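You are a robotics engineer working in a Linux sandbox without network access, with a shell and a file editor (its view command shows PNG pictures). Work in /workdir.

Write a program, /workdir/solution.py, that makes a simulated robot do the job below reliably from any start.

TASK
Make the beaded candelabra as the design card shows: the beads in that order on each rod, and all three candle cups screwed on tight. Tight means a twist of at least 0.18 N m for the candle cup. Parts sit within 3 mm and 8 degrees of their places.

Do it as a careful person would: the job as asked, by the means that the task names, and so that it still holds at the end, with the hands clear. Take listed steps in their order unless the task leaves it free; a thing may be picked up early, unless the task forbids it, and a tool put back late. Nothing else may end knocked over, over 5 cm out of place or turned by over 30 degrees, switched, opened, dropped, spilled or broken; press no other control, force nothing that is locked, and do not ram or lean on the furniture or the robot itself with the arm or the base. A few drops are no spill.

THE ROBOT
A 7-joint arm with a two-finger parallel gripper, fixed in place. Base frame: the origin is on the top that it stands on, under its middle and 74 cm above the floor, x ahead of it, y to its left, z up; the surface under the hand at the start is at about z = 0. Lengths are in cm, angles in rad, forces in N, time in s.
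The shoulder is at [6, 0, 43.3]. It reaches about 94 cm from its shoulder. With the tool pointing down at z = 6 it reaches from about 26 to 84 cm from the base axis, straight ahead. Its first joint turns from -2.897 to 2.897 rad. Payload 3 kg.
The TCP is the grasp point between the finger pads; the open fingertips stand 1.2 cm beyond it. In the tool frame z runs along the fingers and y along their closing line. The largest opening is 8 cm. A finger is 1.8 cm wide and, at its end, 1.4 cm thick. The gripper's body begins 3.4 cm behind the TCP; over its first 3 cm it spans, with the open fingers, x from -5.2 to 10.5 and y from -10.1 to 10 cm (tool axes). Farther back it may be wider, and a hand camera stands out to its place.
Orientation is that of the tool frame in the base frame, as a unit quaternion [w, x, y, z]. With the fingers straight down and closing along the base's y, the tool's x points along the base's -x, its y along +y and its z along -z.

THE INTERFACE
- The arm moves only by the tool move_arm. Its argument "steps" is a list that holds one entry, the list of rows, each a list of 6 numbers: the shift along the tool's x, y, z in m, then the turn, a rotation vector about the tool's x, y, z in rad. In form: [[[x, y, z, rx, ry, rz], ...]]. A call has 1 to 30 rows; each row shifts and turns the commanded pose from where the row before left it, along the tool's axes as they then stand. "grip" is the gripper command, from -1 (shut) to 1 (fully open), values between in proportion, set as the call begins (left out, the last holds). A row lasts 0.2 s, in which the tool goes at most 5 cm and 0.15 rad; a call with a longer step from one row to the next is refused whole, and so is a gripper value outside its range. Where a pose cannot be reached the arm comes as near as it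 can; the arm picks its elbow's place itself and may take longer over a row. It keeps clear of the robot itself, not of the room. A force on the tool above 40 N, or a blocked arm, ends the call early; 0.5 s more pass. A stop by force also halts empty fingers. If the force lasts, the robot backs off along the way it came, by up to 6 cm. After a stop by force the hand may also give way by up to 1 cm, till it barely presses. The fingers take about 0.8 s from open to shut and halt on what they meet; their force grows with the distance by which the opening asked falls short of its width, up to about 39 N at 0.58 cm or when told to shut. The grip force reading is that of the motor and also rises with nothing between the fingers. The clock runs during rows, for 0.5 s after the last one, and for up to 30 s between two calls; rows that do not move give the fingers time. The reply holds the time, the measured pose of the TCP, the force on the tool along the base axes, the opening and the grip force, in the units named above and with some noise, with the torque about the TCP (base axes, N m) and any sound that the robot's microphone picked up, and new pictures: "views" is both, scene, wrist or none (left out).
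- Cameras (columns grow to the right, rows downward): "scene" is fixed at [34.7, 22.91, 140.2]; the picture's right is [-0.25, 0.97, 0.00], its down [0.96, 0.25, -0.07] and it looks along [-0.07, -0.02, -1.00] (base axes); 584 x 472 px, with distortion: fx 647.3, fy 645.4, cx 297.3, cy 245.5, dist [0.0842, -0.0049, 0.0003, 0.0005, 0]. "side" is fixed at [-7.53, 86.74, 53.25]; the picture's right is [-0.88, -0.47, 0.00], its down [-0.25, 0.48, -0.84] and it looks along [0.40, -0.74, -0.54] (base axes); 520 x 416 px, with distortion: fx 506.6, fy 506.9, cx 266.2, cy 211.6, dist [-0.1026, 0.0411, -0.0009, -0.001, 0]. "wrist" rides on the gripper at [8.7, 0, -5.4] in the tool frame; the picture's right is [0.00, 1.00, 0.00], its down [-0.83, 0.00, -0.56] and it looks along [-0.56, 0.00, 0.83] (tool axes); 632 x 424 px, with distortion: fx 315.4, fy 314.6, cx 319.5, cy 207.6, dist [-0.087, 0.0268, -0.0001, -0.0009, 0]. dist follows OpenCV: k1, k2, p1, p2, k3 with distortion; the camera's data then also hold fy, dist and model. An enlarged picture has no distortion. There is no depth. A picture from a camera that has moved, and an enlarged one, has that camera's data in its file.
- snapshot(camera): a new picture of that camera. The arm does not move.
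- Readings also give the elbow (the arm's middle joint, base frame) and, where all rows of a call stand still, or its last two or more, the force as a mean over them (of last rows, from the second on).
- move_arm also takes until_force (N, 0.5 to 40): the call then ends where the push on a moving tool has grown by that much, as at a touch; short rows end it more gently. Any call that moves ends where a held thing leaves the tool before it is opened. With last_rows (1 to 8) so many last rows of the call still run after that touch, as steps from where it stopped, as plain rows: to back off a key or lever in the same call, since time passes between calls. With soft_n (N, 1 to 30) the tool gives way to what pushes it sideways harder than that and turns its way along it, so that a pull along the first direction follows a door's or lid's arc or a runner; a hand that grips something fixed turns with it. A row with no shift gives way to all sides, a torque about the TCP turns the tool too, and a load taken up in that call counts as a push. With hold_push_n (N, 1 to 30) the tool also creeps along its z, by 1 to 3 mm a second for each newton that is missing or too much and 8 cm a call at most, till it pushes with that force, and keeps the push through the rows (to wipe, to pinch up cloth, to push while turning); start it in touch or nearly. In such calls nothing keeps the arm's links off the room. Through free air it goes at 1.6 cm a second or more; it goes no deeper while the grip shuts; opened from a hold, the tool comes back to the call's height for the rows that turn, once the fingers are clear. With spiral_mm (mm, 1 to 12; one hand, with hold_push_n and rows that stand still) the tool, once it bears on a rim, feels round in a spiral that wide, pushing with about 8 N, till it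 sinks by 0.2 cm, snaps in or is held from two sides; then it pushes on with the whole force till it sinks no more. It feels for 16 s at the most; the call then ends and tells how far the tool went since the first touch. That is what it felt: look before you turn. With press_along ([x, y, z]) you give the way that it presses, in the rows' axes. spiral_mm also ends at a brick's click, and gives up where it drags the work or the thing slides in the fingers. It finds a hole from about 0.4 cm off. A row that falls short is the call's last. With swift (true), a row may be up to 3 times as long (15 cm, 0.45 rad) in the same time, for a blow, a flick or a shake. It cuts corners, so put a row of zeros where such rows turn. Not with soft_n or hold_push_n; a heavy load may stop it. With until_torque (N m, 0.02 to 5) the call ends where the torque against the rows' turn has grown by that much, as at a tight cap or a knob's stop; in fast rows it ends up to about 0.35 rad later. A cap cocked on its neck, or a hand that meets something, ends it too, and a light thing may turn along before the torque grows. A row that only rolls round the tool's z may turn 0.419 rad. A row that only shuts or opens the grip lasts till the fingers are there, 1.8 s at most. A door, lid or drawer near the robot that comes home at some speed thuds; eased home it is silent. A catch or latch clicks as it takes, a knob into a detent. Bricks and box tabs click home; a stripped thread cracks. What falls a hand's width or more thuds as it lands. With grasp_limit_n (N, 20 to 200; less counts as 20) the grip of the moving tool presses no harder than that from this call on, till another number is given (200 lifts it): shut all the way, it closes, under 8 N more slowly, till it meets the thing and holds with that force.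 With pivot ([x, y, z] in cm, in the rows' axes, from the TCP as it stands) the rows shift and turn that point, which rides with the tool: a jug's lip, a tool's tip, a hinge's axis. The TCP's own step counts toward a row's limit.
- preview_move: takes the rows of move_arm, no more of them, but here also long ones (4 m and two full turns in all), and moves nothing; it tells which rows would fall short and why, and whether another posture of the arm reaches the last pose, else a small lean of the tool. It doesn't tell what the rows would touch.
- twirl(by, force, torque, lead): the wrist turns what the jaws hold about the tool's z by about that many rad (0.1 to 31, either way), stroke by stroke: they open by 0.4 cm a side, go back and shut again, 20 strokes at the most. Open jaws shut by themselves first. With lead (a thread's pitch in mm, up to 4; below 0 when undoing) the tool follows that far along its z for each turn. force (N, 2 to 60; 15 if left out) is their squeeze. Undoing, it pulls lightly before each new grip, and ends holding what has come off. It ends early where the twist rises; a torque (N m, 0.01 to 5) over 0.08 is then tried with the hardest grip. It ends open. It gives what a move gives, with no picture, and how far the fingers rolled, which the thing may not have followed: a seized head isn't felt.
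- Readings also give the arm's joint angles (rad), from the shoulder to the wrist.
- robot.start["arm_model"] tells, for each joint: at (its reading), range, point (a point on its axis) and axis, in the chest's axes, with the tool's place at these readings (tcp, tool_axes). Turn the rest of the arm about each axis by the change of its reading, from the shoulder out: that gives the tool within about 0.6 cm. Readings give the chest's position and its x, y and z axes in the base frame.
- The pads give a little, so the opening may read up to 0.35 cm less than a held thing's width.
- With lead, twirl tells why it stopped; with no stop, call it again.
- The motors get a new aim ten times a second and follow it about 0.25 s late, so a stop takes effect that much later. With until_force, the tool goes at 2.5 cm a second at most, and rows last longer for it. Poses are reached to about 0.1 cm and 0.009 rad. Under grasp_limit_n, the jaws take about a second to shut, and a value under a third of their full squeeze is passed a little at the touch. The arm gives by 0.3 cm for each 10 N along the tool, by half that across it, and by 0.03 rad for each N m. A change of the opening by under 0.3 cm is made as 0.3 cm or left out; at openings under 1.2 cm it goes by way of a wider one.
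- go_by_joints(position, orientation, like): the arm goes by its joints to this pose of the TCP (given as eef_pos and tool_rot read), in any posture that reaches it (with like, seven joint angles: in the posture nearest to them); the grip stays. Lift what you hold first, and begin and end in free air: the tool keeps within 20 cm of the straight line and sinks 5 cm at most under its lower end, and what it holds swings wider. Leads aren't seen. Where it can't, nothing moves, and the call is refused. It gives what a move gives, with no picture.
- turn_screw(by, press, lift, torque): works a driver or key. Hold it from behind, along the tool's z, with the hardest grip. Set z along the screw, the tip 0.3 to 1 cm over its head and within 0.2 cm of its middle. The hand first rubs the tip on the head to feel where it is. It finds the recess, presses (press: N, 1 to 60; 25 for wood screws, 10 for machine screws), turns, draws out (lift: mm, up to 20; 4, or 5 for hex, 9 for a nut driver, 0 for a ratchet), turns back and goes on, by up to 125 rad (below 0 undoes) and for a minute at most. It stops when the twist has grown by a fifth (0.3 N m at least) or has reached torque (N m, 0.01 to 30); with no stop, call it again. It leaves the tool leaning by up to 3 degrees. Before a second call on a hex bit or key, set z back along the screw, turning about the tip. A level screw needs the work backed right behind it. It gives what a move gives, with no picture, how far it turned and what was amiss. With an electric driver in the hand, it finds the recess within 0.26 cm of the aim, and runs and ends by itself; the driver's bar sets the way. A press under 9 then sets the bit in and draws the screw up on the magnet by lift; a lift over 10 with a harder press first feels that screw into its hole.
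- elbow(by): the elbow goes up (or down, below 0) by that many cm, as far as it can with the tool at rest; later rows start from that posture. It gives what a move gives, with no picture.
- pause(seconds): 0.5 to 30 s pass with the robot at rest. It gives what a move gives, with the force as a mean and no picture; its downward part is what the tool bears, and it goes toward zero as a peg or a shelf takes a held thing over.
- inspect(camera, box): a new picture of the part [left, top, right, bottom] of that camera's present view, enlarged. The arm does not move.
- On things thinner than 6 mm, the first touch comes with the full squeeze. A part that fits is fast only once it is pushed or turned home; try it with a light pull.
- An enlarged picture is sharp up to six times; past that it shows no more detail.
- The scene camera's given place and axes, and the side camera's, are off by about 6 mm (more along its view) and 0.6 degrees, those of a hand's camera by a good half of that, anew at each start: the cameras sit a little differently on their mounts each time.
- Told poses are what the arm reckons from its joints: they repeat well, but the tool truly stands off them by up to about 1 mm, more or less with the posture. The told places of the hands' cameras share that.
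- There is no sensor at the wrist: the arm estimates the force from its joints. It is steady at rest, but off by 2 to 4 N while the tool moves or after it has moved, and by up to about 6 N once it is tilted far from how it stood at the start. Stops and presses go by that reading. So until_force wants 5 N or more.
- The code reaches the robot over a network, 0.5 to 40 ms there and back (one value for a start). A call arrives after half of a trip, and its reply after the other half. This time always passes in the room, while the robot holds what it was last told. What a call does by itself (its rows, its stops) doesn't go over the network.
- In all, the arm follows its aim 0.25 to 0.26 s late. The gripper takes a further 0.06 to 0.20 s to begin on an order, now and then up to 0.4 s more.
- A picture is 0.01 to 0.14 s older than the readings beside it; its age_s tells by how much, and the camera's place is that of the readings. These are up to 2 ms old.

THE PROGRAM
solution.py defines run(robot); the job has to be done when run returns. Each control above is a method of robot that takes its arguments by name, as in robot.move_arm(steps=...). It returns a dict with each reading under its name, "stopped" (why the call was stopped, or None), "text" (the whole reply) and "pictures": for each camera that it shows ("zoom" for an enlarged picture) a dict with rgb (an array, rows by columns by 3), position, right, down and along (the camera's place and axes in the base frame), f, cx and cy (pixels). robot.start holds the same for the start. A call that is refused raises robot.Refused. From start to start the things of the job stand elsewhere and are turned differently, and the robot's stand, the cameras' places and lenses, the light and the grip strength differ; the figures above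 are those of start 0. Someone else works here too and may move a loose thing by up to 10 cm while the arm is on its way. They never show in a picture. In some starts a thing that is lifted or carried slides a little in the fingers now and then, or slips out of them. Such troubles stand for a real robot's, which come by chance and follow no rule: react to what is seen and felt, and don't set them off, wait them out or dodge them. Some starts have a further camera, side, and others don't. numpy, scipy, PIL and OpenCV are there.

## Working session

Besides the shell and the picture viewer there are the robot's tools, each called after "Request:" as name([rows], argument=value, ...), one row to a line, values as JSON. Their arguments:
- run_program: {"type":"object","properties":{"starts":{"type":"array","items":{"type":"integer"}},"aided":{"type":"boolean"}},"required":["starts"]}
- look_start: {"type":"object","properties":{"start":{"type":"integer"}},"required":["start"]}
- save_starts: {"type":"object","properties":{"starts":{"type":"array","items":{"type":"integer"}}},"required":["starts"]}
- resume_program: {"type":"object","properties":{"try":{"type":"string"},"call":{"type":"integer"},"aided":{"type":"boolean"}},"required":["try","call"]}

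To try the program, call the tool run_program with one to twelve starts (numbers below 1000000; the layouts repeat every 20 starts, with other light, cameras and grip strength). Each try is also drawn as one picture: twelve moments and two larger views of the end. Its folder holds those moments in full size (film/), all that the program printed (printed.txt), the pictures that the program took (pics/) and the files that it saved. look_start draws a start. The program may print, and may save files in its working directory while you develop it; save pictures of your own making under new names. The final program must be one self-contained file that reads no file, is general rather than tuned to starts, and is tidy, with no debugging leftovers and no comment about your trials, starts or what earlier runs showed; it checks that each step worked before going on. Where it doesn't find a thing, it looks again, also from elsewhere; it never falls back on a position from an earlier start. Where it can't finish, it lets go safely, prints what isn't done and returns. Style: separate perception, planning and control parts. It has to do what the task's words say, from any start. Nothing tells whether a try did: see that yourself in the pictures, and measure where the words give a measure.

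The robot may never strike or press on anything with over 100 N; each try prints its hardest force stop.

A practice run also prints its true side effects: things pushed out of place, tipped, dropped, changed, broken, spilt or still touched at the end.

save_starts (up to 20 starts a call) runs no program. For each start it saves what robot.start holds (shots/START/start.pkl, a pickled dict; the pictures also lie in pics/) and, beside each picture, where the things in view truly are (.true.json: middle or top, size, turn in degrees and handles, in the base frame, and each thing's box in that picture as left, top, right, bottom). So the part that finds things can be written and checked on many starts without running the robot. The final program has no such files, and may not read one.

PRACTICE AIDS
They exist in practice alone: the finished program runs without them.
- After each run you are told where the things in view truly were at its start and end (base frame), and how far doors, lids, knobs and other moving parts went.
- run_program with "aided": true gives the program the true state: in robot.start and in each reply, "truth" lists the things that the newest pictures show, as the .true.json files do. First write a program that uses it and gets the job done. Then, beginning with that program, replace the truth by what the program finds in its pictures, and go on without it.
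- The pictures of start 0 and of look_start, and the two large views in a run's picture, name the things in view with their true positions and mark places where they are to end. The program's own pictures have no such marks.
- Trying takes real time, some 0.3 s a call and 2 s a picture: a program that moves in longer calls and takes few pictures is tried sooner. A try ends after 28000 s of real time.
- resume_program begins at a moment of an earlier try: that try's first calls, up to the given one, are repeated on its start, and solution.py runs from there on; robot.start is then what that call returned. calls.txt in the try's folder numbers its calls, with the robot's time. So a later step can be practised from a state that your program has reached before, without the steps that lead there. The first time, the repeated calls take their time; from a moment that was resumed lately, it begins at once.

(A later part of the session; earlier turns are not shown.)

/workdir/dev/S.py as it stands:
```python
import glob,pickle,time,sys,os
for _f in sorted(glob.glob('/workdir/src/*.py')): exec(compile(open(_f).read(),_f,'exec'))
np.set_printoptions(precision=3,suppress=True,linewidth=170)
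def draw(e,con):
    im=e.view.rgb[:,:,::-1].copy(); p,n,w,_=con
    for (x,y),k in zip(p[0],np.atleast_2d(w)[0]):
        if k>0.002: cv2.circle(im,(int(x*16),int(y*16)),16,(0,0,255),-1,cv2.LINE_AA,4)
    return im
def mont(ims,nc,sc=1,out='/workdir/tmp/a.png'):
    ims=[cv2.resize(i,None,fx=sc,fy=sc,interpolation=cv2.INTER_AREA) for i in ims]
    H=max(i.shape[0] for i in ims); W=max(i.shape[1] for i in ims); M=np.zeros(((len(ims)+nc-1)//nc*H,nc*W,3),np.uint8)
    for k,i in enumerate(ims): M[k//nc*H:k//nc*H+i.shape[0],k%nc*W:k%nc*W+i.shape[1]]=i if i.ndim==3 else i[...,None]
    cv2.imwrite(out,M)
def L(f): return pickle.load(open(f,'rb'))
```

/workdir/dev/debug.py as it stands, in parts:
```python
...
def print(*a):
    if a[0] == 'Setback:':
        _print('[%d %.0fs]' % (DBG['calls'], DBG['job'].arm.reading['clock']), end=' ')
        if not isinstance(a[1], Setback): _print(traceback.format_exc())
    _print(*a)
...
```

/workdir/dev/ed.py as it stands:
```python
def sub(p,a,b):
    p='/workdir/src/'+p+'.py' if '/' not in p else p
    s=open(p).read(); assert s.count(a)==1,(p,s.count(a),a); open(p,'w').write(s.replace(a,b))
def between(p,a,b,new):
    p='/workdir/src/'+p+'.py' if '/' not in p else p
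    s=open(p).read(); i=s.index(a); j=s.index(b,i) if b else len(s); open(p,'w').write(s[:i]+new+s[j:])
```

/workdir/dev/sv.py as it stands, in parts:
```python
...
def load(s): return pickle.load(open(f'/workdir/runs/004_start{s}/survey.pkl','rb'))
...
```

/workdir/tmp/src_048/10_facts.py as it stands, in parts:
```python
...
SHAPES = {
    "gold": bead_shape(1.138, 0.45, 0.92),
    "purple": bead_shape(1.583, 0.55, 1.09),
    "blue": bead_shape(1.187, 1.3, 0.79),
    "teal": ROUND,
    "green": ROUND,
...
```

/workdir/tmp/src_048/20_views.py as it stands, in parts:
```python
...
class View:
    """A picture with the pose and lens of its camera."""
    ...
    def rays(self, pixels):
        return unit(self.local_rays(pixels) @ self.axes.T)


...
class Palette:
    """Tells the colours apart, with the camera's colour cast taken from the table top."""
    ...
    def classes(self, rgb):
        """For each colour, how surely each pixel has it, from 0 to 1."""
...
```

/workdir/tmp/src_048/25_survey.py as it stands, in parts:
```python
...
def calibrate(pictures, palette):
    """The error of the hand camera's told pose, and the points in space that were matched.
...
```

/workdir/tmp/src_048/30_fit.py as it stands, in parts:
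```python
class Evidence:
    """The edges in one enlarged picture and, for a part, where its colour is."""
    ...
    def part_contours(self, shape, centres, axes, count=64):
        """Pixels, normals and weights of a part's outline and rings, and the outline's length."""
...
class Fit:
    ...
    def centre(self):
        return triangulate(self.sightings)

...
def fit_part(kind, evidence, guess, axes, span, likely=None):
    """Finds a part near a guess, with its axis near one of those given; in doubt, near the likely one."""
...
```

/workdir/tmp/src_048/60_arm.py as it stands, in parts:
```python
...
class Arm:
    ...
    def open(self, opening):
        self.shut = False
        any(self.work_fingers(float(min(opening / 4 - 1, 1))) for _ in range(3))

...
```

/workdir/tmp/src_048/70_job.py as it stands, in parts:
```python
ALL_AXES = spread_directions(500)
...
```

View /workdir/tmp/a.png

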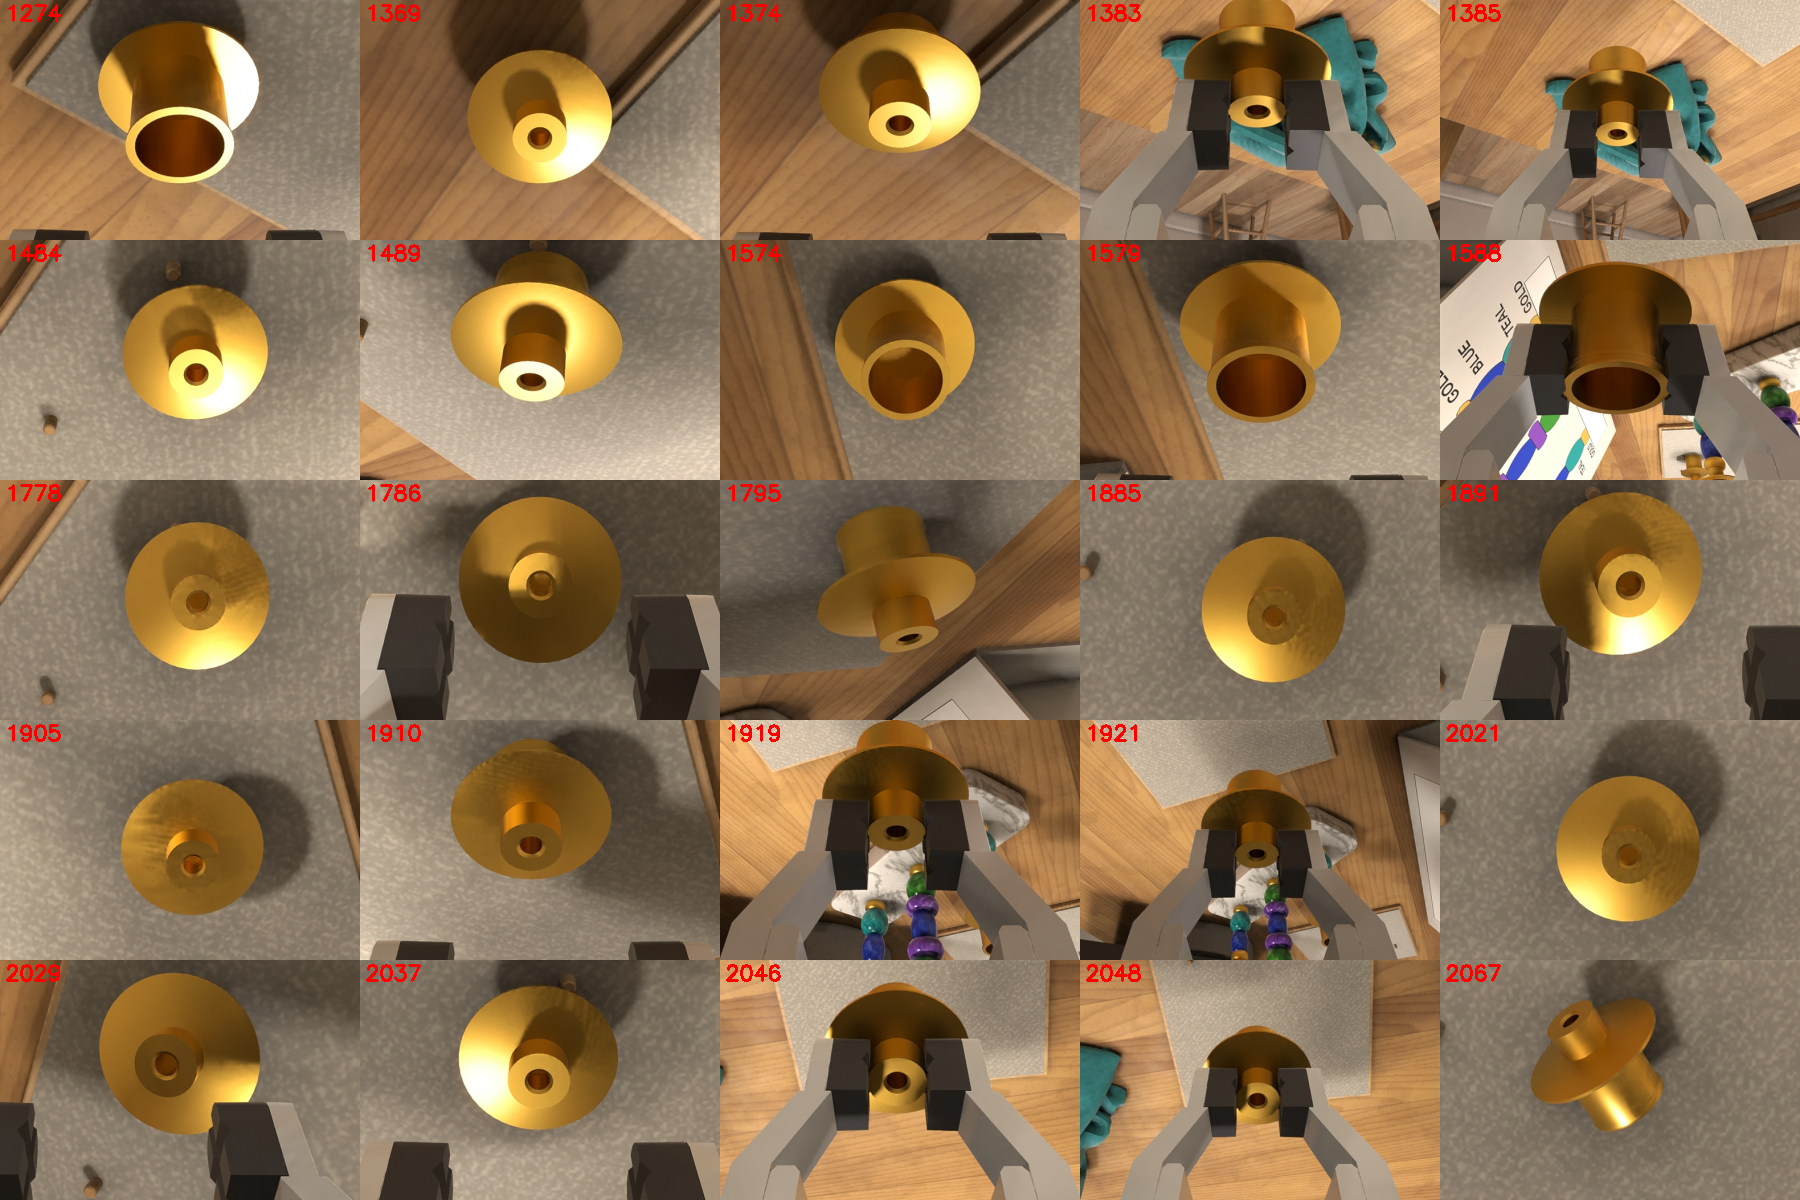

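```bash
cd /workdir; cat > tmp/e49.py <<'E'
import sys; sys.path.insert(0,'/workdir/dev')
from ed import sub
sub('10_facts','''((2.18, -1.1, 1, 1.0), (1.29, 1.1, 1, 1.0), (1.09, 1.1, 1, 1.0))),
''','''((2.18, -1.1, 1, 1.0), (1.29, 1.1, 1, 1.0), (1.09, 1.1, 1, 1.0),
                  (2.18, -1.2, -1, 1.0), (0.75, -2.3, -1, 1.0), (0.33, -2.3, -1, 0.6))),
''')
E
python3 tmp/e49.py; cat > tmp/cupenv.py <<'E'
exec(open('/workdir/dev/S.py').read())
import json
D='/workdir/runs/048_start131002'
def P(f):
    d=json.load(open(f[:-4]+'.json')); d['rgb']=cv2.imread(f)[:,:,::-1].copy(); return d
calls=[int(l.split()[0]) for l in open(D+'/calls.txt') if l.split()[3]=='inspect']
M=dict(zip(calls,sorted(glob.glob(D+'/pics/*_zoom.png'),key=lambda f:int(os.path.basename(f).split('_')[0]))))
if not os.path.exists('/workdir/tmp/cupenv.pkl'):
    pics=[P(f) for f in sorted(glob.glob(D+'/pics/0??_wrist.png'))[1:]]
    pal=Palette([p['rgb'] for p in pics]); mount,_=calibrate(pics,pal); pickle.dump((pal.cast,mount),open('/workdir/tmp/cupenv.pkl','wb'))
pal=Palette.__new__(Palette); pal.cast,mount=L('/workdir/tmp/cupenv.pkl')
def VW(n): return View(P(M[n]),mount)
def mid(v,z):
    r=v.rays([[v.rgb.shape[1]/2,v.rgb.shape[0]/2]])[0]; return v.origin+r*(z-v.origin[2])/r[2]
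def EV(v,c): return Evidence(v,c,pal.classes(v.rgb)['cup'])
E
cat > tmp/t2.py <<'E'
exec(open('/workdir/tmp/cupenv.py').read())
ims=[]
for n,z in ((1484,1.9),(1489,1.9),(1778,1.9),(1795,1.9),(1910,1.9),(2037,1.9),(2067,2.4),(2155,2.4),(2162,2.4)):
    v=VW(n); c=mid(v,z); e=EV(v,c); f=fit_part('cup',[e],c,ALL_AXES[250:],2.0); f=fit_part('cup',[e],f.centre,ALL_AXES[250:],0.4)
    print(n,'%.2f'%f.score,f.centre,f.axis)
    sh=replace(SHAPES['cup'],rings=SHAPES['cup'].rings+((0.75,-1.5,-1,1.0),))
    ims.append(draw(e,e.part_contours(sh,f.centre[None],f.axis[None])))
mont(ims,3)
E
python3 tmp/t2.py
```

```text
1484 2.59 [55.963  8.917  2.029] [-0.004  0.014 -1.   ]
1489 0.82 [55.879 10.403  1.145] [ 0.057 -0.887 -0.459]
1778 2.67 [55.968  8.911  2.1  ] [-0.039 -0.008 -0.999]
1795 0.59 [55.206  6.905  1.252] [-0.977  0.212 -0.033]
1910 0.91 [54.856  8.457  1.822] [-0.922 -0.193 -0.335]
2037 2.57 [56.134  8.784  1.982] [-0.003  0.007 -1.   ]
2067 2.16 [56.194  9.075  2.519] [-0.862  0.317 -0.396]
2155 2.21 [56.179  9.053  2.491] [-0.857  0.327 -0.398]
2162 2.05 [56.176  9.079  2.452] [-0.855  0.329 -0.4  ]
```

View /workdir/tmp/a.png

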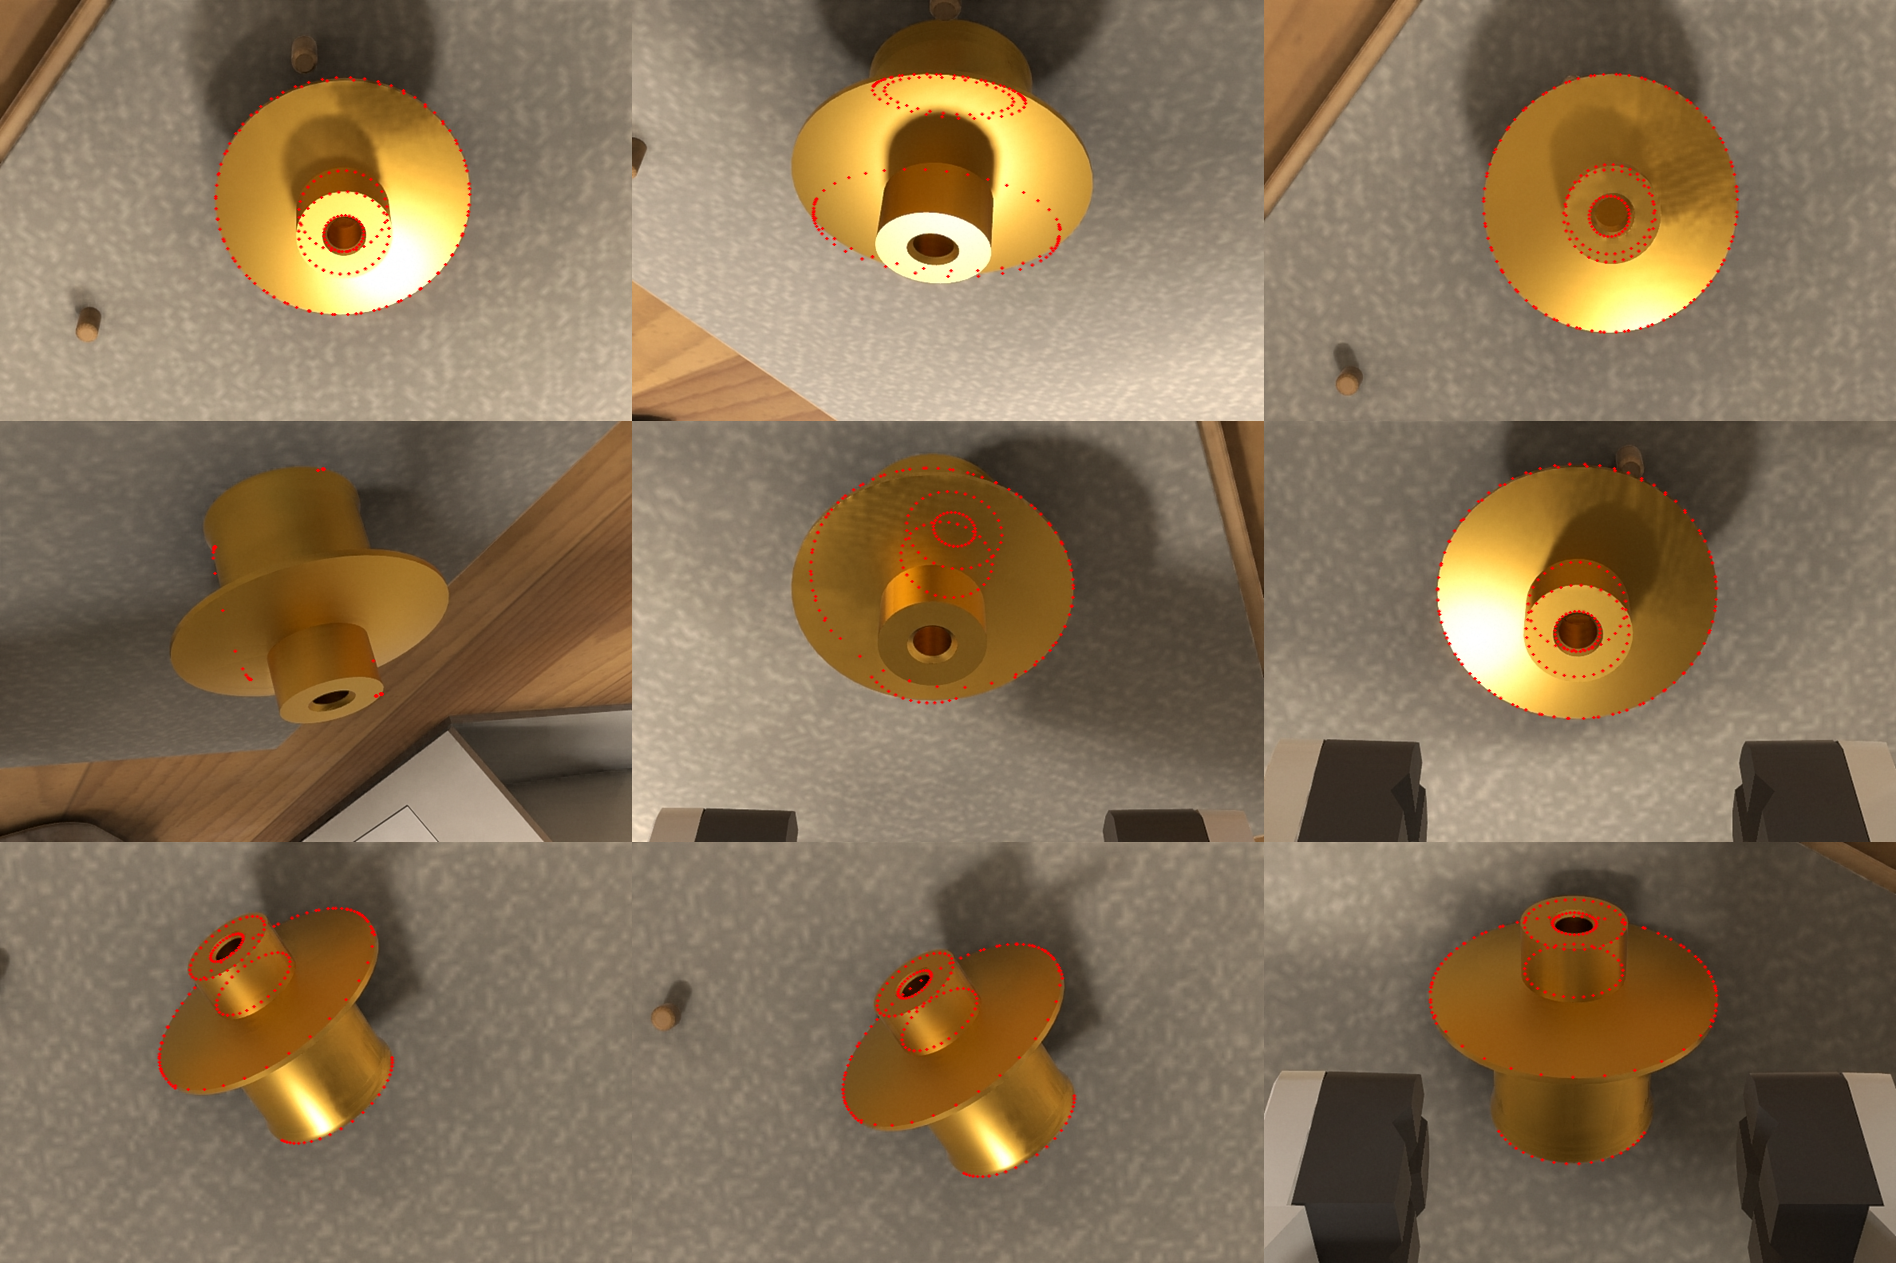

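```bash
cd /workdir && wc -l solution.py src/*.py && diff -r src tmp/src_048; cat dev/build.sh
```

```text
  2157 solution.py
    96 src/00_head.py
   135 src/10_facts.py
    82 src/20_views.py
   269 src/25_survey.py
   193 src/30_fit.py
    94 src/40_arm_model.py
   114 src/45_world.py
   426 src/50_plans.py
   188 src/60_arm.py
   561 src/70_job.py
  4315 total
diff -r src/10_facts.py tmp/src_048/10_facts.py
46,47c46
<                  ((2.18, -1.1, 1, 1.0), (1.29, 1.1, 1, 1.0), (1.09, 1.1, 1, 1.0),
<                   (2.18, -1.2, -1, 1.0), (0.75, -2.3, -1, 1.0), (0.33, -2.3, -1, 0.6))),
---
>                  ((2.18, -1.1, 1, 1.0), (1.29, 1.1, 1, 1.0), (1.09, 1.1, 1, 1.0))),
#!/bin/bash
# build.sh [extra files...]: debug build; "final" gives the plain program
cd /workdir; cat src/*.py > solution.py
if [ "$1" != final ]; then cat dev/debug.py "$@" >> solution.py; fi
python3 -m py_compile solution.py && wc -l solution.py
```

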